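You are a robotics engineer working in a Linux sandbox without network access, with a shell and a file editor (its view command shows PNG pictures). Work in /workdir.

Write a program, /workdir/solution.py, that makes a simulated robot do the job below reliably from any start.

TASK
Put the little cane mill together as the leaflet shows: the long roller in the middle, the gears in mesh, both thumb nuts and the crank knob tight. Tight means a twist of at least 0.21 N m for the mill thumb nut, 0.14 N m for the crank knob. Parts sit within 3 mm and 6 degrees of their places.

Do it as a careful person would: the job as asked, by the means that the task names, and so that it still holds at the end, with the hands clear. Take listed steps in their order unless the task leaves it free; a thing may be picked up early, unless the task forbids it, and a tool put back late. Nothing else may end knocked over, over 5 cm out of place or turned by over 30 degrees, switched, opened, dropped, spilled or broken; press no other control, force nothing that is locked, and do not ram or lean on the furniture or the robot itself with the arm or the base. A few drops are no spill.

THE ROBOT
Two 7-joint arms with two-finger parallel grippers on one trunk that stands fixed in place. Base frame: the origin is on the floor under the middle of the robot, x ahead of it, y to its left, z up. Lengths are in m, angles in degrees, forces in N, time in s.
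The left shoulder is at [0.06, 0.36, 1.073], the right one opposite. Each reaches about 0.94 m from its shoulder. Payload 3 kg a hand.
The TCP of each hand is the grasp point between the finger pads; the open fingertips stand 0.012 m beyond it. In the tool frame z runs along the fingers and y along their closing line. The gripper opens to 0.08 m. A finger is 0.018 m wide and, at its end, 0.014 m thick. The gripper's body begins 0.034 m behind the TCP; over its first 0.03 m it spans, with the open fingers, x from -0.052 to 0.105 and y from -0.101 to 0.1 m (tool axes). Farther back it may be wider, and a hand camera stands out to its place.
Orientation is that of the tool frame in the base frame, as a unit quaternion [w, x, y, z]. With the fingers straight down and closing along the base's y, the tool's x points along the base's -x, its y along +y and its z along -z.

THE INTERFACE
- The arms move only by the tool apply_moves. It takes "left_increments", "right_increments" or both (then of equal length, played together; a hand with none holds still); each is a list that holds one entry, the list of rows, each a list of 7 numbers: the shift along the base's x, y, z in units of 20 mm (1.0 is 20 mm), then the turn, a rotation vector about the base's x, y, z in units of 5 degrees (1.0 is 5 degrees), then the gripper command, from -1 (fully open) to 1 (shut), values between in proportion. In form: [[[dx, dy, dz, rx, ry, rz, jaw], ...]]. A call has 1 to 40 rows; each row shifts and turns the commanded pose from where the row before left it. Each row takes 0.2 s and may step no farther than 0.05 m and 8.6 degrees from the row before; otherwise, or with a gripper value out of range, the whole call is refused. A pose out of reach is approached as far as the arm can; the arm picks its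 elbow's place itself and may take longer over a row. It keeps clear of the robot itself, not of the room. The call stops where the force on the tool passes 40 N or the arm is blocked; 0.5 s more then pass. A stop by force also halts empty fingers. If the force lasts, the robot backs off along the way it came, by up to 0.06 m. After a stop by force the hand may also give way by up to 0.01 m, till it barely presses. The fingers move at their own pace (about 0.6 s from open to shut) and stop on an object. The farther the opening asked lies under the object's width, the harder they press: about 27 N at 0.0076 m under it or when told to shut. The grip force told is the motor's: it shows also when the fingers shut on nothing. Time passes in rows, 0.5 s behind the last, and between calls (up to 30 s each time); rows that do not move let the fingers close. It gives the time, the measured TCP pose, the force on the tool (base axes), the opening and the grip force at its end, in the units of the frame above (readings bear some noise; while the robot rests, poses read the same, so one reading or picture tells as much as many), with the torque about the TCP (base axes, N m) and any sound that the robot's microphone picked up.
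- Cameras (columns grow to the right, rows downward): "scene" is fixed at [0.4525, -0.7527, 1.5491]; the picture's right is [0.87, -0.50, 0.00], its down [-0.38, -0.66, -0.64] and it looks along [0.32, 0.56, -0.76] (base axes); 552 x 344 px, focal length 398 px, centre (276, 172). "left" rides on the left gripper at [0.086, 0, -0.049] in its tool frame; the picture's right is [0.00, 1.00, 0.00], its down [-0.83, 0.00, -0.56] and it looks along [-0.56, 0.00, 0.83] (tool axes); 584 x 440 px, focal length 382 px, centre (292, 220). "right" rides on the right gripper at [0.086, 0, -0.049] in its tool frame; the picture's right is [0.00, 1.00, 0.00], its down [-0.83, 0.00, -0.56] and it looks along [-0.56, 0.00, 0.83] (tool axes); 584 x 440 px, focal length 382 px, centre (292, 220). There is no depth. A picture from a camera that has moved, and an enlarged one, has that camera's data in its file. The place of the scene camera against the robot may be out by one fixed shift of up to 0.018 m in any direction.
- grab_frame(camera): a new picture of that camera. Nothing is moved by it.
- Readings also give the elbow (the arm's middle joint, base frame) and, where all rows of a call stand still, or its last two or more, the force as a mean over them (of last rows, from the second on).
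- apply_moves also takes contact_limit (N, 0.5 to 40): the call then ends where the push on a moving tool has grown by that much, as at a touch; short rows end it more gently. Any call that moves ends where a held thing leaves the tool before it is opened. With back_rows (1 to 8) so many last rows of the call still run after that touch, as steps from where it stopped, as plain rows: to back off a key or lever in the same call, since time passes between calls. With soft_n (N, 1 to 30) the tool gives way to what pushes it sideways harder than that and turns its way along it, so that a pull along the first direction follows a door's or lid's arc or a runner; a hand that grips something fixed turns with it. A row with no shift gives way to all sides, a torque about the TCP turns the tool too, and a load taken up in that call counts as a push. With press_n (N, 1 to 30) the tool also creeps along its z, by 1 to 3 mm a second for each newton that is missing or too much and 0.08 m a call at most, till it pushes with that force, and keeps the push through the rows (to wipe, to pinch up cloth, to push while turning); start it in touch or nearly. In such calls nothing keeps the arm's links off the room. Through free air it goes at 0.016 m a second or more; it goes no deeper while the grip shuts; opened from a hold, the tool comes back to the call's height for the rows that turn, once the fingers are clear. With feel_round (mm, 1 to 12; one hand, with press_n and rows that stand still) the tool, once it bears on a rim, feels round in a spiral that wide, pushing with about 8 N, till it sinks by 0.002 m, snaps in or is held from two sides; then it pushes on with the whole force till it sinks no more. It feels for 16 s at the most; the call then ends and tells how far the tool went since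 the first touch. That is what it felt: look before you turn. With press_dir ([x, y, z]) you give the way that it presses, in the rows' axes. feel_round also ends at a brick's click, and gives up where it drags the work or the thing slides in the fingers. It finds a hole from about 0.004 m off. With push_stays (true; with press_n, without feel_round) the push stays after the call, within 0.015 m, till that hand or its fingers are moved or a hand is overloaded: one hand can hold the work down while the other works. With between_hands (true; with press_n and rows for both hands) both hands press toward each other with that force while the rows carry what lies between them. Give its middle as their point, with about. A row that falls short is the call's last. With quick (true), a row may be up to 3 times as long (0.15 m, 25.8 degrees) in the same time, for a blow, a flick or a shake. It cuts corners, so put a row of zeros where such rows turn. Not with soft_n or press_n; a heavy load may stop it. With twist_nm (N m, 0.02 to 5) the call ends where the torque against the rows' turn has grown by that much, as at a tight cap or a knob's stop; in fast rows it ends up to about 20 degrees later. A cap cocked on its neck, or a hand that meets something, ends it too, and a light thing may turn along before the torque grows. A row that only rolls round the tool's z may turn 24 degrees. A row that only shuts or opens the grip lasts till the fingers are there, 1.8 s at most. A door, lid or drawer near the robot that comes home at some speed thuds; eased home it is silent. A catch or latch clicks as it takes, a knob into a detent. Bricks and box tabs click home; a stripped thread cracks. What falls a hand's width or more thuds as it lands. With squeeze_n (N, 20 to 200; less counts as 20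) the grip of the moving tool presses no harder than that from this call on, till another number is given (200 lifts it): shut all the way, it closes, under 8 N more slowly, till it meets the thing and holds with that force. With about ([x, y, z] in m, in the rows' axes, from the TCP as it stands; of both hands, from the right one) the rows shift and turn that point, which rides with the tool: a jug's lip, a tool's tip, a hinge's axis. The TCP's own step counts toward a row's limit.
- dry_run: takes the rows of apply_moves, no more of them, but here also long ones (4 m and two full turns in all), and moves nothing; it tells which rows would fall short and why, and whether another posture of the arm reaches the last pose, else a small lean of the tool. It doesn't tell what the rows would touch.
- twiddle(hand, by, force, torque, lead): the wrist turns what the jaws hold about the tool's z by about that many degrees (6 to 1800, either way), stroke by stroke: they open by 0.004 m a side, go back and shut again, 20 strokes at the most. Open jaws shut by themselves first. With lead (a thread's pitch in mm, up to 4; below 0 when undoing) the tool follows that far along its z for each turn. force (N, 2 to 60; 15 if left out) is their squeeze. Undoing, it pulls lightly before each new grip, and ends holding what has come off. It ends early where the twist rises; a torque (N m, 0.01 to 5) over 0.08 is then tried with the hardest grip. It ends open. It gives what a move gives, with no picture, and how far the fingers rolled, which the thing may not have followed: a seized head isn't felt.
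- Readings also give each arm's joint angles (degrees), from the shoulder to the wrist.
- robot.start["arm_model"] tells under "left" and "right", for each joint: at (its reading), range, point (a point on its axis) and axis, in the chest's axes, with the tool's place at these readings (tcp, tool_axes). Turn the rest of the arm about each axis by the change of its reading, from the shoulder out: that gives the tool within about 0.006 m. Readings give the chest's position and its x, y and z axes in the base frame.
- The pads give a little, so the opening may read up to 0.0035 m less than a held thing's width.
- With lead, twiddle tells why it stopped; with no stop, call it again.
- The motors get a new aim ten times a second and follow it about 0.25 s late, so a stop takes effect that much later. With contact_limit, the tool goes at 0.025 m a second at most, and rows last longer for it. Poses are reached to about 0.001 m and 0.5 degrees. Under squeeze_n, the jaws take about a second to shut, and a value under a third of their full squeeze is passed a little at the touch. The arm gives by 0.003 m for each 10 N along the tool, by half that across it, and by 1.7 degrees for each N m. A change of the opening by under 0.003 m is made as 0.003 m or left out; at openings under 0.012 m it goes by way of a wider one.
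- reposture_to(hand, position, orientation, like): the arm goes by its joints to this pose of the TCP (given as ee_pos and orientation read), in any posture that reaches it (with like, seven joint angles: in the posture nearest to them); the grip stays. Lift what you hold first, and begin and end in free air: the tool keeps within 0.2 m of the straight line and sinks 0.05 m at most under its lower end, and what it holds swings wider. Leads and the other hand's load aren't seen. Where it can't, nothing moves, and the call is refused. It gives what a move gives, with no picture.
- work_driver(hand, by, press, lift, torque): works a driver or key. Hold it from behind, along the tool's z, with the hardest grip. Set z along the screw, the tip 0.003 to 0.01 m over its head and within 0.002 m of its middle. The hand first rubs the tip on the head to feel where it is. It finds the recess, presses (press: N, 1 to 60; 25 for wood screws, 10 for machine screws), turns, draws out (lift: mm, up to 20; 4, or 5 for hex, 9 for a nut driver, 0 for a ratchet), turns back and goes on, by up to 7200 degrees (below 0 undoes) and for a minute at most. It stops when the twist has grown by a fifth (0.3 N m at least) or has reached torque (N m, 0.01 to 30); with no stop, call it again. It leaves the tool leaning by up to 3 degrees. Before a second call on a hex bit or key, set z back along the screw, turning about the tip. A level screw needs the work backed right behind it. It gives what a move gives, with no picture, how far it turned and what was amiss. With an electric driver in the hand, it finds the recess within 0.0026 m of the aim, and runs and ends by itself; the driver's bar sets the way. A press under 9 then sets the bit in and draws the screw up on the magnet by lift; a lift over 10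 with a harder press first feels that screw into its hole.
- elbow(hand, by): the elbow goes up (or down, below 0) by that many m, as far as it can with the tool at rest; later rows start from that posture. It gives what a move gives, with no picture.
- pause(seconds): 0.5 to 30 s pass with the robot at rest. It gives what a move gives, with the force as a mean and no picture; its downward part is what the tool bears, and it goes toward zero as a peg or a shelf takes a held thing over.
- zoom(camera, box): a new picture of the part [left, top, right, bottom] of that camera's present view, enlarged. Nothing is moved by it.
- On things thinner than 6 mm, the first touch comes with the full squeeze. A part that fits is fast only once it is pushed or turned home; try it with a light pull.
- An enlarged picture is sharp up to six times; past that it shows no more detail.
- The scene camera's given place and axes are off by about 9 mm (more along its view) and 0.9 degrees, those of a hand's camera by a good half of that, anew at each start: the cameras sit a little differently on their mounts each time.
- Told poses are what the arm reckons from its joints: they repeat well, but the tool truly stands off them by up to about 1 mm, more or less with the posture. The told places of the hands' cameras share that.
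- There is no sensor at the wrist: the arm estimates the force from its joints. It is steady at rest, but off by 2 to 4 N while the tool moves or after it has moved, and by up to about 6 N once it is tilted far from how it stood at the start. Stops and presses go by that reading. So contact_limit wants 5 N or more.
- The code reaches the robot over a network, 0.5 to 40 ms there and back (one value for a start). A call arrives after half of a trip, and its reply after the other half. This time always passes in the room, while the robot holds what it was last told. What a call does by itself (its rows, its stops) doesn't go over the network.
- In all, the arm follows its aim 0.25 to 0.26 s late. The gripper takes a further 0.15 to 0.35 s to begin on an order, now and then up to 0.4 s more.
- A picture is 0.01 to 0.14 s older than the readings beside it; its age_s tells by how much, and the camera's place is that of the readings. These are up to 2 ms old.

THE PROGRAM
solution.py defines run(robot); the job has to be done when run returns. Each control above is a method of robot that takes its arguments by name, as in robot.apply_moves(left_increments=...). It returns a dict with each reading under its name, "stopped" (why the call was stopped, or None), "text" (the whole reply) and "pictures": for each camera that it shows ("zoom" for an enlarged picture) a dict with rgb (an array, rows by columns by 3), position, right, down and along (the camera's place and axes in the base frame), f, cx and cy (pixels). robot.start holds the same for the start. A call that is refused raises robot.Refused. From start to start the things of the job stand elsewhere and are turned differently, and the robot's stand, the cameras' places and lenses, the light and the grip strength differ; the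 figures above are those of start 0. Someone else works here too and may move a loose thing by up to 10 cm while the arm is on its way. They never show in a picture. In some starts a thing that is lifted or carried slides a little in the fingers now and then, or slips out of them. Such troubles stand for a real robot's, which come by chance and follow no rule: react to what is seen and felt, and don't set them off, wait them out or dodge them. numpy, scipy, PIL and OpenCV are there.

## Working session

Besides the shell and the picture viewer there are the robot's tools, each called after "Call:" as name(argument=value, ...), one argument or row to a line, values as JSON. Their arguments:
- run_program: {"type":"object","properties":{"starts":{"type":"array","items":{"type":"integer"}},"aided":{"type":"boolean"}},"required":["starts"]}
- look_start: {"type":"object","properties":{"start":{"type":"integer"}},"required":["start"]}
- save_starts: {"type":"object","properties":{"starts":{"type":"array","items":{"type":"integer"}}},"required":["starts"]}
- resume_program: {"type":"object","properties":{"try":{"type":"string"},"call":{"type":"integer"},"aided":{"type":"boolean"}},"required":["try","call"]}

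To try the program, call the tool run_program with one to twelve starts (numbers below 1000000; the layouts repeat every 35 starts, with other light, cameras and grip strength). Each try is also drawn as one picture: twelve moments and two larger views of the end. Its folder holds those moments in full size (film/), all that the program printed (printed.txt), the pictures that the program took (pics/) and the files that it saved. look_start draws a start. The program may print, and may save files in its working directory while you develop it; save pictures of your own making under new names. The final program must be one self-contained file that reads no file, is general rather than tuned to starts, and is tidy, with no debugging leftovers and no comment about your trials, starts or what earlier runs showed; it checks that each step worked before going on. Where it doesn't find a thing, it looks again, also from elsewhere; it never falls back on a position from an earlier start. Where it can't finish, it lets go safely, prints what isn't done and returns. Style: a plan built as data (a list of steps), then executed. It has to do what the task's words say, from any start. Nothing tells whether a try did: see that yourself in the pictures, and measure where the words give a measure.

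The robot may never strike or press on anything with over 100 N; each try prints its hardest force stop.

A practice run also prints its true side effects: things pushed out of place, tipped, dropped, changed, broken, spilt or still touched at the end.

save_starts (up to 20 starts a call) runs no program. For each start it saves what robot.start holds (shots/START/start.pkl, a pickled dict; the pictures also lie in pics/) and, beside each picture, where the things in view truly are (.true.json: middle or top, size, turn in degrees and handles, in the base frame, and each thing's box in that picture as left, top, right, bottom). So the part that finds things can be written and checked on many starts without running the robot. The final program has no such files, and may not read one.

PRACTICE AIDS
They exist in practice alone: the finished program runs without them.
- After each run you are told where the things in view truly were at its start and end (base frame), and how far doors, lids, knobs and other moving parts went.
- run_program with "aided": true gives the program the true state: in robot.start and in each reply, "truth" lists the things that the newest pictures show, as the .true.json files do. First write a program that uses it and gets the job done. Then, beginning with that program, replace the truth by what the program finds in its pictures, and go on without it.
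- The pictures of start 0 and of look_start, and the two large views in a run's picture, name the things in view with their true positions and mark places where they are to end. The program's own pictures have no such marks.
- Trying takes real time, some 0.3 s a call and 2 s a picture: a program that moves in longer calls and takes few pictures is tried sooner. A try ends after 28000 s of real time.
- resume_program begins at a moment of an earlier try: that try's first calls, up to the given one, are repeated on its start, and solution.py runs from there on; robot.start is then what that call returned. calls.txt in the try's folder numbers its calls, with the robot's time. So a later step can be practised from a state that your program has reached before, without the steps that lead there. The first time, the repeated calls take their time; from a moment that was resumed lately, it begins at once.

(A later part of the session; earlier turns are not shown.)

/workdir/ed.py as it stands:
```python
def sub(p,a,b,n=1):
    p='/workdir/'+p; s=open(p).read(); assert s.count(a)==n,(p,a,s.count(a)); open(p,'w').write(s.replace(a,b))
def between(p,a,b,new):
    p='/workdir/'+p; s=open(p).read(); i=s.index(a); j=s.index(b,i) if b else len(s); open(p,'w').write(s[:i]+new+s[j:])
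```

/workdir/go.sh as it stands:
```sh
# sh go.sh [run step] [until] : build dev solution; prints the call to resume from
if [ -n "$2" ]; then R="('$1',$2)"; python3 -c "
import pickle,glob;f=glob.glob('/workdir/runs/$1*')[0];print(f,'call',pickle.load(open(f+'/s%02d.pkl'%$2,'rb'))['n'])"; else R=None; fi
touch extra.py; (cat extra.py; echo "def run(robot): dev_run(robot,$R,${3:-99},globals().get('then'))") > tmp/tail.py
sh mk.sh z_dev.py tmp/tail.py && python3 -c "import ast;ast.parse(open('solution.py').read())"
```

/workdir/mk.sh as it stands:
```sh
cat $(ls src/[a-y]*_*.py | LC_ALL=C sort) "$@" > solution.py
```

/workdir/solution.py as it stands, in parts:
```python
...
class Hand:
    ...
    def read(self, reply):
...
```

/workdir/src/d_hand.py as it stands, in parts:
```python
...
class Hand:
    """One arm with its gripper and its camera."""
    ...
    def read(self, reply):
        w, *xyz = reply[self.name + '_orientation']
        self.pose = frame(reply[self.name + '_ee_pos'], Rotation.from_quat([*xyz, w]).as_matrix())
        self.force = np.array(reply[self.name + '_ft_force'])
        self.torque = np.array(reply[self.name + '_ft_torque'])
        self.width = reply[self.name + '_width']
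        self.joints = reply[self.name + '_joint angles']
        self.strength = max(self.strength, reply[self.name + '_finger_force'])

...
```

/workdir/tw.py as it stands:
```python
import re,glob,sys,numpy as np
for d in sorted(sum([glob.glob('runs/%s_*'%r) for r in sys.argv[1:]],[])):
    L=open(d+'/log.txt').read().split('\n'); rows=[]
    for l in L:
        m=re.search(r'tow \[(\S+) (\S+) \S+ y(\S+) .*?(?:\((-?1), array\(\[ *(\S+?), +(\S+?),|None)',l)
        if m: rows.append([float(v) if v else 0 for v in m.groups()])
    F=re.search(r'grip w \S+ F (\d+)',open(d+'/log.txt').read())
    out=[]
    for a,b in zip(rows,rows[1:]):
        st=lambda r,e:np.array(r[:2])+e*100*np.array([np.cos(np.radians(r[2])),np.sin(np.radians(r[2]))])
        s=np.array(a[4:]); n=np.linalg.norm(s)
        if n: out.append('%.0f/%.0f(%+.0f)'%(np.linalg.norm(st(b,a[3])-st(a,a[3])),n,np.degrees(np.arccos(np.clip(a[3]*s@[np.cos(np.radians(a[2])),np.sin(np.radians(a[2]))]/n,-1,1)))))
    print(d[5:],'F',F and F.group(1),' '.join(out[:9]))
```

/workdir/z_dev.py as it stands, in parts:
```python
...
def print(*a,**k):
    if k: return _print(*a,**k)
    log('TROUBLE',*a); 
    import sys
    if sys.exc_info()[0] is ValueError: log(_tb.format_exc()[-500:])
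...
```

```bash
cd /workdir && cat src/c_vision.py
```

```text
# ---------------------------------------------------------------- seeing

TONE = 0.23  # the power of light in which contrast counts alike in sun and shade
CONVINCING = 0.6  # the share of a part's edges that a picture has to show


def edge_field(tone, blur, mask=1):
    """Thin edges as doubled-angle vectors, spread by blur px; a clean edge has length 1."""
    dx, dy = (cv2.Sobel(tone, cv2.CV_32F, *order) / 8 for order in ((1, 0), (0, 1)))
    channel = (dx * dx + dy * dy).argmax(2)[..., None]
    dx, dy = (np.take_along_axis(d, channel, 2)[..., 0] for d in (dx, dy))
    size = np.hypot(dx, dy) + 1e-9
    floor = max(2.2 * float(np.median(size)), 0.004)
    thin = cv2.Canny((dx * 2e4).astype(np.int16), (dy * 2e4).astype(np.int16),
                     floor * 2e4, floor * 3e4, L2gradient=True) > 0
    weight = mask * thin / (size + floor) / size
    vectors = np.dstack([(dx * dx - dy * dy) * weight, 2 * dx * dy * weight])
    return cv2.GaussianBlur(vectors, (0, 0), blur) * (blur * 2.5)


def doubled(tangents):
    """The doubled-angle vectors of the normals to these image tangents."""
    x, y = tangents[..., 0], tangents[..., 1]
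    return np.stack([y * y - x * x, -2 * x * y], -1)


def sample(image, pixels, border=cv2.BORDER_CONSTANT):
    pixels = (pixels - 0.5).astype(np.float32)
    return cv2.remap(image, pixels[..., 0], pixels[..., 1], cv2.INTER_LINEAR, borderMode=border)


def has_hue(rgb, hue, saturation=0.25):
    hsv = cv2.cvtColor(np.asarray(rgb, np.float32) / 255, cv2.COLOR_RGB2HSV)
    return ((hsv[..., 0] - hue[0]) % 360 < hue[1] - hue[0]) & (hsv[..., 1] > saturation) & (hsv[..., 2] > 0.06)


class View:
    """A picture with its camera; mount is the camera's true pose in its told frame, blockers stand in its way."""

    def __init__(self, picture, mount=np.eye(4), blockers=()):
        self.rgb, self.blockers = np.ascontiguousarray(picture['rgb']), blockers
        left, _, right = np.linalg.svd(np.array([picture['right'], picture['down'], picture['along']]).T)
        self.told = frame(picture['position'], left @ right)
        self.pose = self.told @ mount
        self.f, self.centre = picture['f'], np.array([picture['cx'], picture['cy']])
        self.size = np.array(self.rgb.shape[1::-1])
        self.light = cv2.GaussianBlur((self.rgb.astype(np.float32) / 255) ** 2.2, (0, 0), 0.9)
        self.tone = self.light ** TONE
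        self.grain = float(np.median(np.linalg.norm(self.tone[2:] - self.tone[:-2], axis=2))) / 2

    @property
    def eye(self):
        return self.pose[:3, 3]

    def project(self, points):
        local = (points - self.eye) @ self.pose[:3, :3]
        return self.centre + self.f * local[..., :2] / np.maximum(local[..., 2:], 1e-3)

    def on_level(self, pixels, z):
        rays = np.insert((pixels - self.centre) / self.f, 2, 1.0, axis=-1) @ self.pose[:3, :3].T
        return self.eye + rays * (z - self.eye[2]) / rays[..., 2:]

    def shows(self, points, margin=3):
        pixels = self.project(points)
        return ((pixels > margin) & (pixels < self.size - margin)).all(-1)

    def unhidden(self, points, things):
        """Which points neither these things nor the blockers hide."""
        free = np.ones(len(points), bool)
        for thing in [*things, *self.blockers]:
            back = inverse(thing.pose)
            free[free] = ~thing.shape.hides(apply(back, points[free]), apply(back, self.eye))
        return free

    def clearly_shows(self, points, others=(), margin=15):
        return bool(self.shows(points, margin).all() and self.unhidden(points, others).all())

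    def scale(self, points):
        """Pixels per metre at these points."""
        return self.f / float(np.median((points - self.eye) @ self.pose[:3, 2]))

    def facing(self, point):
        """A frame at the point whose z runs along the line of sight."""
        ray = unit(point - self.eye)
        across = unit(np.cross(ray, self.pose[:3, 1]))
        return frame(point, np.column_stack([across, np.cross(ray, across), ray]))

    def trace(self, edges):
        """Image points and image tangents of edges."""
        pixels = self.project(edges[..., :3])
        return pixels, unit(self.project(edges[..., :3] + 1e-4 * edges[..., 3:]) - pixels)

    def visible(self, things, others=()):
        """The things' edges that lie in the picture and that neither they nor the others hide."""
        edges = np.vstack([carried(t.pose, t.shape.outline(apply(inverse(t.pose), self.eye))) for t in things])
        edges = edges[self.shows(edges[:, :3])]
        return edges[self.unhidden(edges[:, :3], [*things, *others])]

    def crossings(self, edges, window):
        """The picture's edges across each model edge: pixels, normals, offsets and strengths."""
        pixels, tangents = self.trace(edges)
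        normals = tangents[:, ::-1] * [1, -1]
        steps = np.arange(-np.ceil(window) - 1.5, np.ceil(window) + 1.6, 0.5)
        across = pixels[:, None] + steps[:, None] * normals[:, None]
        profile = np.mean([sample(self.light, across + k * tangents[:, None], cv2.BORDER_REPLICATE) for k in (-1.2, 0, 1.2)], 0)
        profile *= TONE * (profile.mean(1, keepdims=True) + 0.002) ** (TONE - 1)
        slope = np.linalg.norm(profile[:, 3:] - profile[:, :-3], axis=2) / 1.5
        before, here, after = slope[:, :-2], slope[:, 1:-1], slope[:, 2:]
        offsets = steps[2:-3] + 0.25 + 0.25 * (before - after) / np.minimum(before - 2 * here + after, -1e-9)
        peaks = (here >= before) & (here > after) & (here > max(0.004, 2 * self.grain))
        return pixels, normals, np.where(peaks, offsets, 0), peaks * here / (here + 0.02)

    def bears_out(self, edges):
        """Which of these edges the picture has."""
        tolerance = max(1.1, 0.27 * MM * self.scale(edges[:, :3]))
        _, _, offsets, strengths = self.crossings(edges, 1.7 * tolerance)
        return ((np.abs(offsets) < tolerance) & (strengths > 0.28)).any(1)

    def evidence(self, thing, others):
        """The share of the part's edges that the picture has, and their number; edges that run alike count less."""
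        edges = self.visible([thing], others)
        if len(edges) < max(15, 0.45 * len(self.visible([thing]))) or not self.coloured(thing):
            return 0.0, 0.0
        directions = doubled(self.trace(edges)[1])
        weights = 1 - directions @ directions.mean(0)
        return weights @ self.bears_out(edges) / max(weights.sum(), 0.35 * len(edges)), weights.sum()

    def coloured(self, thing):
        """Whether the picture has the part's colour where the part would be."""
        if thing.shape.hue is None:
            return True
        points = apply(thing.pose, thing.shape.skin[:, :3])
        points = points[self.shows(points)]
        return len(points) > 0 and has_hue(sample(self.rgb, self.project(points)[None]), thing.shape.hue, 0.12).mean() > 0.45


def carried(pose, edges):
    return np.hstack([apply(pose, edges[:, :3]), edges[:, 3:] @ pose[:3, :3].T])


def nudges(pivot, steps):
    """Rigid motions from rows of (shift, rotation vector) in the pivot's frame."""
    steps = np.atleast_2d(steps)
    local = np.tile(np.eye(4), (len(steps), 1, 1))
    local[:, :3, :3], local[:, :3, 3] = Rotation.from_rotvec(steps[:, 3:]).as_matrix(), steps[:, :3]
    return pivot @ local @ inverse(pivot)


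def in_si(six):
    """Three lengths in mm and three angles in degrees, as m and radians."""
    return np.array(six, float) * ([MM] * 3 + [np.pi / 180] * 3)


def sweep(view, edges, pivot, span, grain):
    """The step on a grid within +-span that lays the edges best on the picture's."""
    def traced(steps):
        moves = nudges(pivot, steps)
        turned = (edges.reshape(-1, 3) @ moves[:, :3, :3].transpose(0, 2, 1)).reshape(len(moves), -1, 6)
        turned[..., :3] += moves[:, None, :3, 3]
        return view.trace(turned)

    edges = edges[::1 + len(edges) // 200]
    grain *= view.scale(edges[:, :3])
    pixels, tangents = traced(np.vstack([np.zeros(6), 0.1 * np.diag(span)]))
    across = ((pixels[1:] - pixels[0]) * tangents[0, :, ::-1] * [1, -1]).sum(2)
    reaches = 10 * np.percentile(np.abs(across), 85, axis=1)
    while np.prod(2 * np.round(reaches / grain) + 1) > 15000:
        grain *= 1.1
    steps = np.array(list(itertools.product(*[np.linspace(-s, s, 2 * count + 1) if count else [0.0]
                                              for s, count in zip(span, np.round(reaches / grain).astype(int))])))
    pixels, tangents = traced(steps)
    scores = (sample(edge_field(view.tone, max(1.0, 0.6 * grain)), pixels) * doubled(tangents)).sum(2).mean(1)
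    scores -= 0.02 * ((steps / np.maximum(span, 1e-9)) ** 2).sum(1)
    return steps[scores.argmax()]


def pick_crossings(offsets, strengths, expected, spread):
    """For each model edge the picture's edge that suits best: its offset and its weight."""
    worth = strengths * np.exp(-0.5 * ((offsets - expected[:, None]) / spread) ** 2)
    best = worth.argmax(1)[:, None]
    return np.take_along_axis(offsets, best, 1)[:, 0], np.take_along_axis(worth, best, 1)[:, 0]


def fit(view, things, pivot, slack, span=(0,) * 6, others=(), grain=0.6, earlier=()):
    """Moves the things as one body till their edges lie on the picture's, and on those of any earlier views.

    slack is how far the body may be expected to be off and span how far it is searched for, both as
    three shifts (mm) and three turns (degrees) in the pivot's frame. Returns the motion and the share
    of the edges that were found.
    """
    def edges_after(one, step):
        motion = nudges(pivot, step)[0]
        edges = one.visible([Thing(t.shape, motion @ t.pose) for t in things], others)
        return carried(inverse(motion), edges)

    def pixels_at(one, edges, steps):
        moves = nudges(pivot, steps)
        return one.project(edges[:, :3] @ moves[:, :3, :3].transpose(0, 2, 1) + moves[:, None, :3, 3])

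    step, slack = np.zeros(6), np.maximum(in_si(slack), 1e-7)
    edges = edges_after(view, step)
    if any(span) and len(edges) >= 15:
        step = sweep(view, edges, pivot, in_si(span), grain * MM)
    for in_pixels, in_mm in ((1.5, 0.6), (1.0, 0.3), (0.7, 0.13)):
        probes = []
        for one in (*earlier, view):
            edges = edges_after(one, step)
            if len(edges) < 15:
                return np.eye(4), 0.0
            spread = max(in_pixels, in_mm * MM * one.scale(edges[:, :3]))
            probes.append((one, edges, spread, one.crossings(carried(nudges(pivot, step)[0], edges), 3 * spread)))
        for _ in range(6):
            stiffness, pull = np.eye(6), -step / slack
            for one, edges, spread, (start, normals, offsets, strengths) in probes:
                places = ((pixels_at(one, edges, np.vstack([step, step + 1e-6 * np.eye(6)])) - start) * normals).sum(2)
                seen, weights = pick_crossings(offsets, strengths, places[0], spread)
                slopes = (places[1:] - places[0]).T / 1e-6 * slack
                weights = weights / spread ** 2 * min(1.0, 150 / len(edges))
                stiffness += slopes.T @ (slopes * weights[:, None])
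                pull += slopes.T @ (weights * (seen - places[0]))
            step = step + slack * np.linalg.solve(stiffness, pull)
    motion = nudges(pivot, step)[0]
    return motion, float(view.bears_out(carried(motion, edges)).mean())


def settle(view, thing, slack, span=(0,) * 6, others=(), grain=0.6):
    """fit for one part, about the middle of its top: the part as seen and the share of edges found."""
    pivot = thing.pose @ frame(thing.shape.height * UP)
    motion, share = fit(view, [thing], pivot, slack, span, others, grain)
    return Thing(thing.shape, motion @ thing.pose), share


def settle_alike(view, thing, slack, span=(0,) * 6, others=()):
    """settle for a part that may have been taken for one of its lookalikes."""
    return max((settle(view, Thing(thing.shape, thing.pose @ flat(0, 0, 0, yaw)), slack, span, others)
                for yaw in thing.shape.lookalikes), key=lambda pair: pair[1])


def settle_turned(view, thing, slack, others, spacing):
    """settle for a part whose turn about its axis is not known."""
    seeds = [Thing(thing.shape, thing.pose @ flat(0, 0, 0, yaw)) for yaw in np.arange(0, thing.shape.period, spacing)]
    return max((settle(view, seed, slack, (1.5, 1.5, 0, 0, 0, spacing / 2), others, 0.4) for seed in seeds),
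               key=lambda pair: pair[1])


def candidates(view, shape, level, most=8, cell=0.8 * MM):
    """Poses at which the picture, seen from above, resembles the top of a part standing at that level."""
    z = level + shape.height
    corners = view.size * np.array([(i, j) for i in np.linspace(0, 1, 9) for j in np.linspace(0, 1, 9)])
    ground = view.on_level(corners, z)
    ground = ground[view.shows(ground, -1) & (np.linalg.norm(ground - view.eye, axis=1) < 2.6 * (view.eye[2] - z))]
    if len(ground) < 4:
        return []
    cell = max(cell, shape.radius / 60)
    low, high = ground[:, :2].min(0), ground[:, :2].max(0)
    xs, ys = np.meshgrid(np.arange(low[0], high[0], cell), np.arange(low[1], high[1], cell))
    points = np.dstack([xs, ys, 0 * xs + z])
    vectors = edge_field(sample(view.tone, view.project(points), cv2.BORDER_REPLICATE), 1.1)
    vectors *= view.shows(points)[..., None]
    half = int(shape.radius / cell) + 2
    yaws = [0.0] if shape.round_top else np.arange(0, shape.period, np.degrees(2.2 * cell / shape.radius))
    best, best_yaw = np.full(xs.shape, -1.0, np.float32), np.zeros(xs.shape)
    for yaw in yaws:
        edges = carried(flat(0, 0, 0, yaw), shape.top)
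        stencil = np.zeros((2 * half + 1, 2 * half + 1, 2), np.float32)
        column, row = np.round(edges[:, :2] / cell + half).astype(int).T
        np.add.at(stencil, (row, column), doubled(edges[:, 3:5]) / len(edges))
        score = sum(cv2.filter2D(vectors[..., k], -1, stencil[..., k], borderType=cv2.BORDER_CONSTANT) for k in (0, 1))
        best_yaw[score > best] = yaw
        best = np.maximum(best, score)
    found = []
    for _ in range(4 * most):
        spot = np.unravel_index(best.argmax(), best.shape)
        if best[spot] < 0.2 or len(found) == most:
            break
        thing = Thing(shape, flat(xs[spot], ys[spot], level, best_yaw[spot]))
        if view.coloured(thing):
            found.append((thing, float(best[spot])))
        best[np.hypot(xs - xs[spot], ys - ys[spot]) < 0.012] = -1
    return found


def stances(shape):
    """For each way in which the part can lie, its poses at all yaws, with its middle over the origin."""
    for pitch, roll in shape.rests:
        pose = frame(rotation=turn('y', pitch) @ turn('z', roll))
        hull = apply(pose, shape.hull)
        pose = shifted(pose, -np.array([*apply(pose, shape.middle)[:2], hull[:, 2].min()]))
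        period = 360 if pitch % 180 else shape.period or 1
        spacing = np.degrees(0.0035 / np.ptp(hull[:, :2], axis=0).max() * 2)
        yield [flat(0, 0, 0, yaw) @ pose for yaw in np.arange(0, period, spacing)]


def strays(view, shape, spots, known, tile):
    """Poses near these spots, lying any way, at which edges that no known thing explains resemble the part."""
    unexplained = np.ones(view.rgb.shape[:2], np.uint8)
    for pixel in view.project(view.visible(known)[:, :3]).astype(int) if known else ():
        cv2.circle(unexplained, pixel.tolist(), 2, 0, -1)
    vectors = edge_field(view.tone, 1.5, unexplained)
    steps = np.arange(-tile / 2, tile / 2, 0.002)
    shifts = np.array(list(itertools.product(steps, steps, [0])))
    if shape.hue:
        tinted = cv2.erode(has_hue(view.rgb, shape.hue, 0.15).astype(np.uint8), np.ones((5, 5)))
        reach = 1 + 2 * np.linalg.norm(shape.skin[:, :3] - shape.middle, axis=1).min() / tile
        spots = [spot for spot in spots if sample(tinted, view.project(spot + reach * shifts)[None]).any()]
    found = []
    for poses, spot in itertools.product(list(stances(shape)), spots):
        slides = view.project(spot + shifts) - view.project(spot)
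        best = (0.0, None)
        for pose in poses:
            pose = shifted(pose, spot)
            eye = apply(inverse(pose), view.eye)
            edges = shape.outline(eye)
            edges = edges[::1 + len(edges) // 130]
            pixels, tangents = view.trace(carried(pose, edges[~shape.hides(edges[:, :3], eye)]))
            stencil = doubled(tangents) - doubled(tangents).mean(0)
            scores = np.einsum('ijk,jk->i', sample(vectors, pixels + slides[:, None]), stencil) / len(pixels)
            best = max(best, (scores.max(), Thing(shape, shifted(pose, shifts[scores.argmax()]))), key=first)
        if best[0] > 0.08 and view.coloured(best[1]):
            found.append(best)
    return [thing for _, thing in sorted(found, key=first, reverse=True)]


def settle_freely(view, thing, others, reach=1.0, earlier=()):
    """settle for a part that may lean any way and lie at any level; with earlier views, along the first one's line of sight."""
    share = 0.0
    for scale in (reach, 0.3 * reach):
        pivot = (*earlier, view)[0].facing(thing.middle)
        angle = min(25.0, np.degrees(0.008 / np.linalg.norm(np.ptp(thing.shape.hull, axis=0)) * 2))
        span = scale * np.array([2.5, 2.5, 18, angle, angle, angle / 2])
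        motion, share = fit(view, [thing], pivot, (3, 3, 8, 8, 8, 8), span, others, 0.7 * scale + 0.2, earlier)
        thing = Thing(thing.shape, motion @ thing.pose)
    return thing, share


def separation(one, other):
    return float(np.linalg.norm(one.middle - other.middle))


def overlap(one, other):
    """Whether two parts would take up the same room."""
    return cKDTree(one.hull).query(other.hull, distance_upper_bound=0.004)[0].min() < 0.004 and \
        apart(one.pose, other.pose) < 0.8 * max(one.shape.radius, other.shape.radius) + 0.004


def adjust_mount(views, things, steady):
    """The camera's mount and the parts' poses that suit all these pictures best, and the misfit in px.

    The first views, steady in number, differ by the last joint alone; for the others the arm may stand a little off.
    """
    sightings = []
    for (number, view), (index, thing) in itertools.product(enumerate(views), enumerate(things)):
        if view.shows(thing.top).mean() > 0.6:
            seen, share = settle(view, thing, (6, 6, 4, 1, 1, 2), (11, 11, 0, 0, 0, 0))
            if share > CONVINCING:
                edges = view.visible([seen])[::2]
                pixels, normals, offsets, strengths = view.crossings(edges, 2)
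                offset, weight = pick_crossings(offsets, strengths, np.zeros(len(edges)), 1.0)
                sightings.append((number, index, apply(inverse(seen.pose), edges[:, :3]),
                                  pixels + offset[:, None] * normals, normals * np.sqrt(weight)[:, None]))
    wobbles = np.outer([0.1 if n < steady else 1 for n in range(len(views))], in_si((0.5,) * 3 + (0.15,) * 3))

    def unpack(values):
        mount, arm, parts = np.split(values, [6, 6 + wobbles.size])
        mount = nudges(np.eye(4), mount * in_si((5, 5, 6, 0.5, 0.5, 0.5)))[0]
        for view, wobble in zip(views, nudges(np.eye(4), arm.reshape(-1, 6) * wobbles)):
            view.pose = view.told @ wobble @ mount
        return mount, [Thing(t.shape, t.pose @ flat(*own[:3] * 0.01, own[3] * 3))
                       for t, own in zip(things, parts.reshape(-1, 4))]

    def misfit(values):
        moved = unpack(values)[1]
        errors = [((views[number].project(apply(moved[index].pose, points)) - pixels) * normals).sum(1)
                  for number, index, points, pixels, normals in sightings]
        return np.concatenate([values, *[error / (1 + error ** 2) ** 0.25 for error in errors]])

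    values = least_squares(misfit, np.zeros(6 + wobbles.size + 4 * len(things)), ftol=1e-4).x
    return *unpack(values), float(np.median(np.abs(misfit(values))))
```

```bash
cd /workdir && sh mk.sh && python3 - <<'E'
import ast,re,collections
src=open('solution.py').read()
t=ast.parse(src)
defs=set()
for n in ast.walk(t):
    if isinstance(n,(ast.FunctionDef,ast.ClassDef)): defs.add(n.name)
    if isinstance(n,ast.Name) and isinstance(n.ctx,ast.Store): defs.add(n.id)
    if isinstance(n,ast.Attribute) and isinstance(n.ctx,ast.Store): defs.add(n.attr)
    if isinstance(n,ast.arg): defs.add(n.arg)
    if isinstance(n,ast.alias): defs.add(n.asname or n.name)
loads=collections.Counter()
for n in ast.walk(t):
    if isinstance(n,ast.Name) and isinstance(n.ctx,ast.Load): loads[n.id]+=1
    if isinstance(n,ast.Attribute) and isinstance(n.ctx,ast.Load): loads[n.attr]+=1
print('unused:',[d for d in defs if not loads[d]])
# unused locals per function
for f in ast.walk(t):
    if isinstance(f,ast.FunctionDef):
        st={n.id for n in ast.walk(f) if isinstance(n,ast.Name) and isinstance(n.ctx,ast.Store)}|{a.arg for a in f.args.args}
        ld={n.id for n in ast.walk(f) if isinstance(n,ast.Name) and isinstance(n.ctx,ast.Load)}
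        u=st-ld-{'_','self'}
        if u: print(f.name,u)
print(max(map(len,src.split('\n'))), sum(len(l)>120 for l in src.split('\n')), len(src.split('\n')))
E
```

```text
unused: ['_', '__post_init__', '__call__', 'run', 'force']
choices {'bench'}
insert {'bench'}
135 34 2243
```

```bash
cd /workdir && grep -n -i "force" runs/059_start37/log.txt | head -5 | cut -c1-300; grep -n "force" z_dev.py | cut -c1-200; cat z_dev.py | head -120 | cut -c1-190
```

```text
172: 567  848.8    ! twiddle {'hand': 'right', 'by': 900.0, 'lead': 1.25, 'force': 4, 'torque': 0.07}  stops so far: 1, the hardest at 40 N | fingers rolled: 671.0 | strokes: 8
174: 578  932.8    ! twiddle {'hand': 'right', 'by': 900.0, 'lead': 1.25, 'force': 4, 'torque': 0.07}  stops so far: 1, the hardest at 40 N | fingers rolled: 540.0 | strokes: 11
176: 589 1022.6    ! twiddle {'hand': 'right', 'by': 900.0, 'lead': 1.25, 'force': 4, 'torque': 0.07}  stops so far: 1, the hardest at 40 N | fingers rolled: 537.0 | strokes: 13
178: 600 1089.4    ! twiddle {'hand': 'right', 'by': 400.0, 'lead': 1.25, 'force': 4, 'torque': 0.07} the twist at the wrist rose to the torque asked for stops so far: 1, the hardest at 40 N | fingers rolled: 368.0 | strokes: 10 | stopped: the twist at the wrist rose to the torque asked for
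216: 773 1355.8    ! twiddle {'hand': 'right', 'by': 900.0, 'lead': 1.25, 'force': 4, 'torque': 0.07}  stops so far: 1, the hardest at 40 N | fingers rolled: 900.0 | strokes: 8
72:    g=seat@inverse(hand.held.pose); f0=hand.force.copy(); r=_lower(hand,seat,entry,*a,**k)
73:    log('   lower short %.1f'%(r*1e3),'dxy',np.round((hand.position-g[:3,3])[:2]*1e3,1),'dF',np.round(hand.force-f0,1),pt(hand.pose)); return r


# ======== dev tail
import time as _time, pickle as _pickle, traceback as _tb
import zlib as _zlib; _FITS=open('fits.pkl','wb')
_LOG=open('log.txt','w'); _N=[0,0,0.0]; _T0=_time.time()
def log(*a):
    print('%4d %6.1f'%(_N[0],_N[2]),*a,file=_LOG,flush=True)
def ps(p): return '[%.1f %.1f %.1f y%.1f l%.1f]'%(*(p[:3,3]*1e3),yaw_of(p),lean_of(p))
def pt(p): return '[%.1f %.1f %.1f y%.0f t%.0f]'%(*(p[:3,3]*1e3),yaw_of(p[:3,:3]@FINGERS_DOWN),180-lean_of(p))
LIMIT=4800
class Spy:
    def __init__(s,r): s._r=r; s.start=r.start; s.Refused=r.Refused
    def __getattr__(s,n):
        f=getattr(s._r,n)
        def g(**k):
            if _time.time()-_T0>LIMIT and n!='grab_frame': raise TimeoutError('real time')
            r=f(**k); _N[0]+=1; _N[2]=r.get('t',_N[2]) or _N[2]
            if 'truth' in r: s.truth=r['truth']
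            if 'left_joint angles' in r: s.last=r
            if 'feel_round' in k: log('   feel',(r['stopped'] or '')[25:80],' | '.join(l for l in r['text'].split('\n') if 'since the first' in l)[-60:])
            elif r.get('stopped') and 'contact_limit' not in k and 'twist_nm' not in k or n not in('apply_moves','zoom','grab_frame'): log('   !',n,{a:b for a,b in k.items() if 'incr' not in
            snd=[l for l in r['text'].split('\n') if any(w in l.lower() for w in('sound','thud','click','heard'))]
            if snd: log('   ~',snd)
            return r
        return g
def overlay(v,things,others=(),txt=''):
    im=v.rgb.copy()
    if things:
      for u in v.project(v.visible(things,others)[:,:3]): cv2.circle(im,(int(u[0]*16-8),int(u[1]*16-8)),10,(255,0,255),-1,cv2.LINE_AA,4)
    cv2.putText(im,txt,(3,16),0,.55,(255,255,0),2); _N[1]+=1
    cv2.imwrite('o%04d_%d.jpg'%(_N[0],_N[1]),im[...,::-1],[1,85])
_fit=fit; QUIET=('ranked','recognise','adjust_mount','spot_base','confirm','settle_turned')
def fit(view,things,pivot,slack,span=(0,)*6,others=(),grain=.6,earlier=()):
    m,share=_fit(view,things,pivot,slack,span,others,grain,earlier)
    st=[f.name for f in _tb.extract_stack()]
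    _pickle.dump(dict(n=_N[0],who=[n for n in st if n not in('fit','settle')][-2:],crc=_zlib.crc32(view.rgb.tobytes()),pose=view.pose,blockers=[(t.shape.boxes,t.pose) for t in view.blockers]
    if not any(q in st for q in QUIET):
        d=inverse(pivot)@m@pivot; who=[n for n in st if n not in('fit','settle')][-1]
        txt='%s %s %.2f'%(who,things[0].shape.name,share)
        log('   fit',txt,'d',np.round(d[:3,3]*1e3,1),np.round(Rotation.from_matrix(d[:3,:3]).as_rotvec(degrees=True),1),ps(m@things[0].pose))
        overlay(view,[Thing(t.shape,m@t.pose) for t in things],others,txt)
    return m,share
_adj=adjust_mount
def adjust_mount(v,t,k):
    m,mv,e=_adj(v,t,k); log('   mount',np.round(m[:3,3]*1e3,1),np.round(Rotation.from_matrix(m[:3,:3]).as_rotvec(degrees=True),2),'err %.2f z %.1f'%(e,np.mean([x.pose[2,3]-LEVELS.get(x.shape
_fp=Towing.first_pull
def _first_pull(s):
    r=_fp(s); b=s.bench.base; p=np.array([[*b[:2,3],np.radians(yaw_of(b))]])
    log('   tow',ps(b),'short %.1f room %.1f'%(s.shortfall(p)[0]*1e3,s.room(p)[0]*1e3),r and (r[0],np.round(r[1]*1e3))); return r
Towing.first_pull=_first_pull
_SH={s.name:s for s in globals().copy().values() if isinstance(s,Shape) and s is not BASE_OUTLINE}
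def _th(t): return t and (t.shape.name,t.pose)
def _ht(t): return t and Thing(_SH[t[0]],t[1])
def save_state(b,i):
    d=dict(i=i,n=_N[0],trays=b.trays,homes=[_th(t) for t in b.homes],loose=[_th(t) for t in b.loose],fitted=[_th(t) for t in b.fitted],base=b.base,
           hands={n:dict(aim=h.aim,pose=h.pose,opening=h.opening,mount=h.mount,width=h.width,held=_th(h.held),held_width=h.held_width) for n,h in b.hands.items()})
    _pickle.dump(d,open('s%02d.pkl'%i,'wb'))
def dev_bench(robot,RESUME):
    spy=Spy(robot)
    if not RESUME:
        _pickle.dump(robot.start,open('start.pkl','wb')); return Bench(spy),0
    import glob
    folder=glob.glob('/workdir/runs/%s*'%RESUME[0])[0]
    spy.start=_pickle.load(open(folder+'/start.pkl','rb')); _pickle.dump(spy.start,open('start.pkl','wb'))
    d=_pickle.load(open(folder+'/s%02d.pkl'%RESUME[1],'rb')); b=Bench(spy); _N[0]=d['n']
    b.trays,b.base=d['trays'],d['base']; b.loose=[_ht(t) for t in d['loose']]; b.homes=[_ht(t) for t in d.get('homes',[])]; b.fitted=[_ht(t) for t in d['fitted']]
    for n,h in d['hands'].items(): b.hands[n].__dict__.update(h); b.hands[n].held=_ht(h.get('held'))
    return b,d['i']+(RESUME[0]<'041' and d['i']>2)
_lower=lower
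def lower(hand,seat,entry,*a,**k):
    g=seat@inverse(hand.held.pose); f0=hand.force.copy(); r=_lower(hand,seat,entry,*a,**k)
    log('   lower short %.1f'%(r*1e3),'dxy',np.round((hand.position-g[:3,3])[:2]*1e3,1),'dF',np.round(hand.force-f0,1),pt(hand.pose)); return r
_jaws=Hand.jaws
def _j(s,o,*a):
    _jaws(s,o,*a)
    if o==0 and not s.opening_log_off: log('   grip w %.1f'%(s.width*1e3),'F %.0f'%s.strength,pt(s.pose),'J',' '.join('%.0f'%j for j in s.joints))
Hand.jaws=_j
Hand.opening_log_off=property(lambda s:any(f.name =='stroke' for f in _tb.extract_stack()))
_gauge=gauge
def gauge(hand,*a):
    r=_gauge(hand,*a); h=hand.held; log('   in hand',np.round(apply(h.pose,[0,0,h.shape.height])*1e3,1),'w %.1f'%(hand.width*1e3)); return r
_print=print
def print(*a,**k):
    if k: return _print(*a,**k)
    log('TROUBLE',*a); 
    import sys
    if sys.exc_info()[0] is ValueError: log(_tb.format_exc()[-500:])
_search=search
def search(bench,shape,*a):
    t=_search(bench,shape,*a); log('   found',shape.name,t and ps(t.pose),'real %.0f'%(_time.time()-_T0)); return t
_sd=set_down
def set_down(bench,hand,seat,depth):
    log('   set down',hand.name,'from',pt(hand.pose),'to',ps(seat),pt(seat@inverse(hand.held.pose)),depth); return _sd(bench,hand,seat,depth)
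_stroke=Tighten.stroke
def _st(s,hand,spot,a,b,*r,**k):
    t=_stroke(s,hand,spot,a,b,*r,**k); log('   stroke %.0f..%.0f'%(a,b),pt(hand.pose),'T %.2f'%t,r); return t
Tighten.stroke=_st
_stt=settle_turned
def settle_turned(view,thing,slack,others,spacing):
    t,share=_stt(view,thing,slack,others,spacing); log('   turned',t.shape.name,'%.2f'%share,ps(t.pose),'was',ps(thing.pose)); overlay(view,[t],others,'turned %.2f'%share); return t,share
_rk=ranked
def ranked(views,seeds,known,reach,least):
    r=_rk(views,seeds,known,reach,least)
    if reach==1 or len(views)>1:
        if r: log('   ranked',len(views),len(seeds),'->',[(ps(t.pose),'%.1f'%e) for e,t in r[:2]])
        overlay(views[-1],[t for _,t in r[:1]] or seeds[:1],(),'ranked %d %d'%(len(views),len(r)))
    return r
def dev_run(robot,RESUME=None,until=99,then=None):
    b,i0=dev_bench(robot,RESUME)
    try:
        for i,step in list(enumerate(PLAN))[i0:until]:
            save_state(b,i); log('STEP',i,step.name,'real %.0f'%(_time.time()-_T0))
            if not carry_out(b,step): log('FAILED'); break
            if i<2: log('   lacking',[s.name for s in b.lacking(b.hands[['left','right'][i]])])
        save_state(b,max(i0,min(until,len(PLAN)))); log('END real %.0f'%(_time.time()-_T0))
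        if then: then(b)
        elif until>=len(PLAN): carry_out(b,Chore('clear',withdraw))
    except Exception:
        log(_tb.format_exc()[-700:])
```

```bash
cd /workdir && grep -n "stops so far" runs/059_start37/calls.txt | head -2 | cut -c1-300; head -3 runs/059_start37/calls.txt | cut -c1-250; grep -n -E "tow|grip|STEP" runs/059_start37/log.txt | head -16 | cut -c1-170; grep -n -i -E "force|40 N" runs/059_start37/calls.txt | head -3 | cut -c1-250; python3 tw.py 059 2>/dev/null | cut -c1-200 | head -14
```

```text
1 1.8 s apply_moves
2 2.5 s apply_moves
3 3.2 s apply_moves
1:   0    0.0 STEP 0 look over the left tray real 0
9:  48   43.9 STEP 1 look over the right tray real 68
17: 109  122.3 STEP 2 draw the base within reach real 242
18: 114  132.6    tow [800.3 -112.0 728.6 y8.5 l0.0] short 128.0 room 38.4 (-1, array([-120.,  120.,    0.]))
20: 120  145.7    grip w 10.1 F 21 [700.9 -126.0 841.6 y40 t0] J 21 40 -1 96 1 45 -20
21: 127  159.4    tow [713.8 -79.1 729.1 y154.2 l0.0] short 47.0 room 36.0 (-1, array([25., 43.,  0.]))
23: 135  172.8    grip w 9.9 F 21 [804.2 -122.4 842.1 y-20 t24] J 34 52 -18 82 -4 29 48
24: 142  179.6    tow [715.0 -78.8 729.3 y154.6 l0.0] short 47.8 room 40.0 (-1, array([25., 43.,  0.]))
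26: 150  193.3    grip w 9.9 F 21 [804.7 -120.9 842.3 y-20 t24] J 33 52 -17 82 -6 29 49
27: 157  202.3    tow [732.0 -58.3 729.0 y168.0 l0.0] short 49.1 room 40.0 (1, array([-58.,  16.,   0.]))
29: 166  220.2    grip w 9.9 F 21 [634.1 -37.4 843.3 y-110 t0] J 21 44 16 90 -15 48 -66
30: 175  235.4    tow [680.5 -48.0 728.8 y164.7 l0.0] short 0.5 room 16.0 None
31: 175  235.4 STEP 3 look for what has fallen over real 357
37: 195  303.3 STEP 4 fit the bush at -42 mm, 20 mm up real 494
41: 211  328.6    grip w 24.5 F 22 [721.6 168.2 761.2 y-15 t20] J 6 48 8 105 -28 9 22
47: 222  345.1 STEP 5 fit the bush at +0 mm, 20 mm up real 518
059_start37 F 21 103/170(+54) 2/50(+86) 49/50(+85) 53/60(+3)
059_start39 F 21 74/140(+42) 207/50(+114)
059_start43 F 34 69/70(+105) 128/131(+86)
059_start44 F 44 105/110(+40)
059_start45 F 33 37/40(+56) 107/110(+1)
059_start46 F 29 106/130(+56) 4/10(+49) 48/50(+87)
059_start47 F 45 109/110(+91)
059_start48 F 45 49/50(+86) 118/120(+87)
059_start49 F 31 112/190(+36) 74/81(+9)
059_start50 F 26 85/90(+26) 186/110(+97) 176/40(+53)
059_start51 F 29 72/80(+26) 61/60(+108)
059_start52 F 37 103/110(+20) 6/60(+111) 56/60(+110) 7/10(+12)
```

```bash
cd /workdir && python3 - <<'E'
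from ed import sub
sub('src/d_hand.py',"        self.force = np.array(reply[self.name + '_ft_force'])\n","")
sub('z_dev.py',"_lower=lower\n","_read=Hand.read\ndef _rd(s,r): _read(s,r); s.force=np.array(r[s.name+'_ft_force'])\nHand.read=_rd\n_lower=lower\n")
E
grep -n "\.force" src/*.py; sh go.sh && wc -l solution.py
```

```text
2378 solution.py
```

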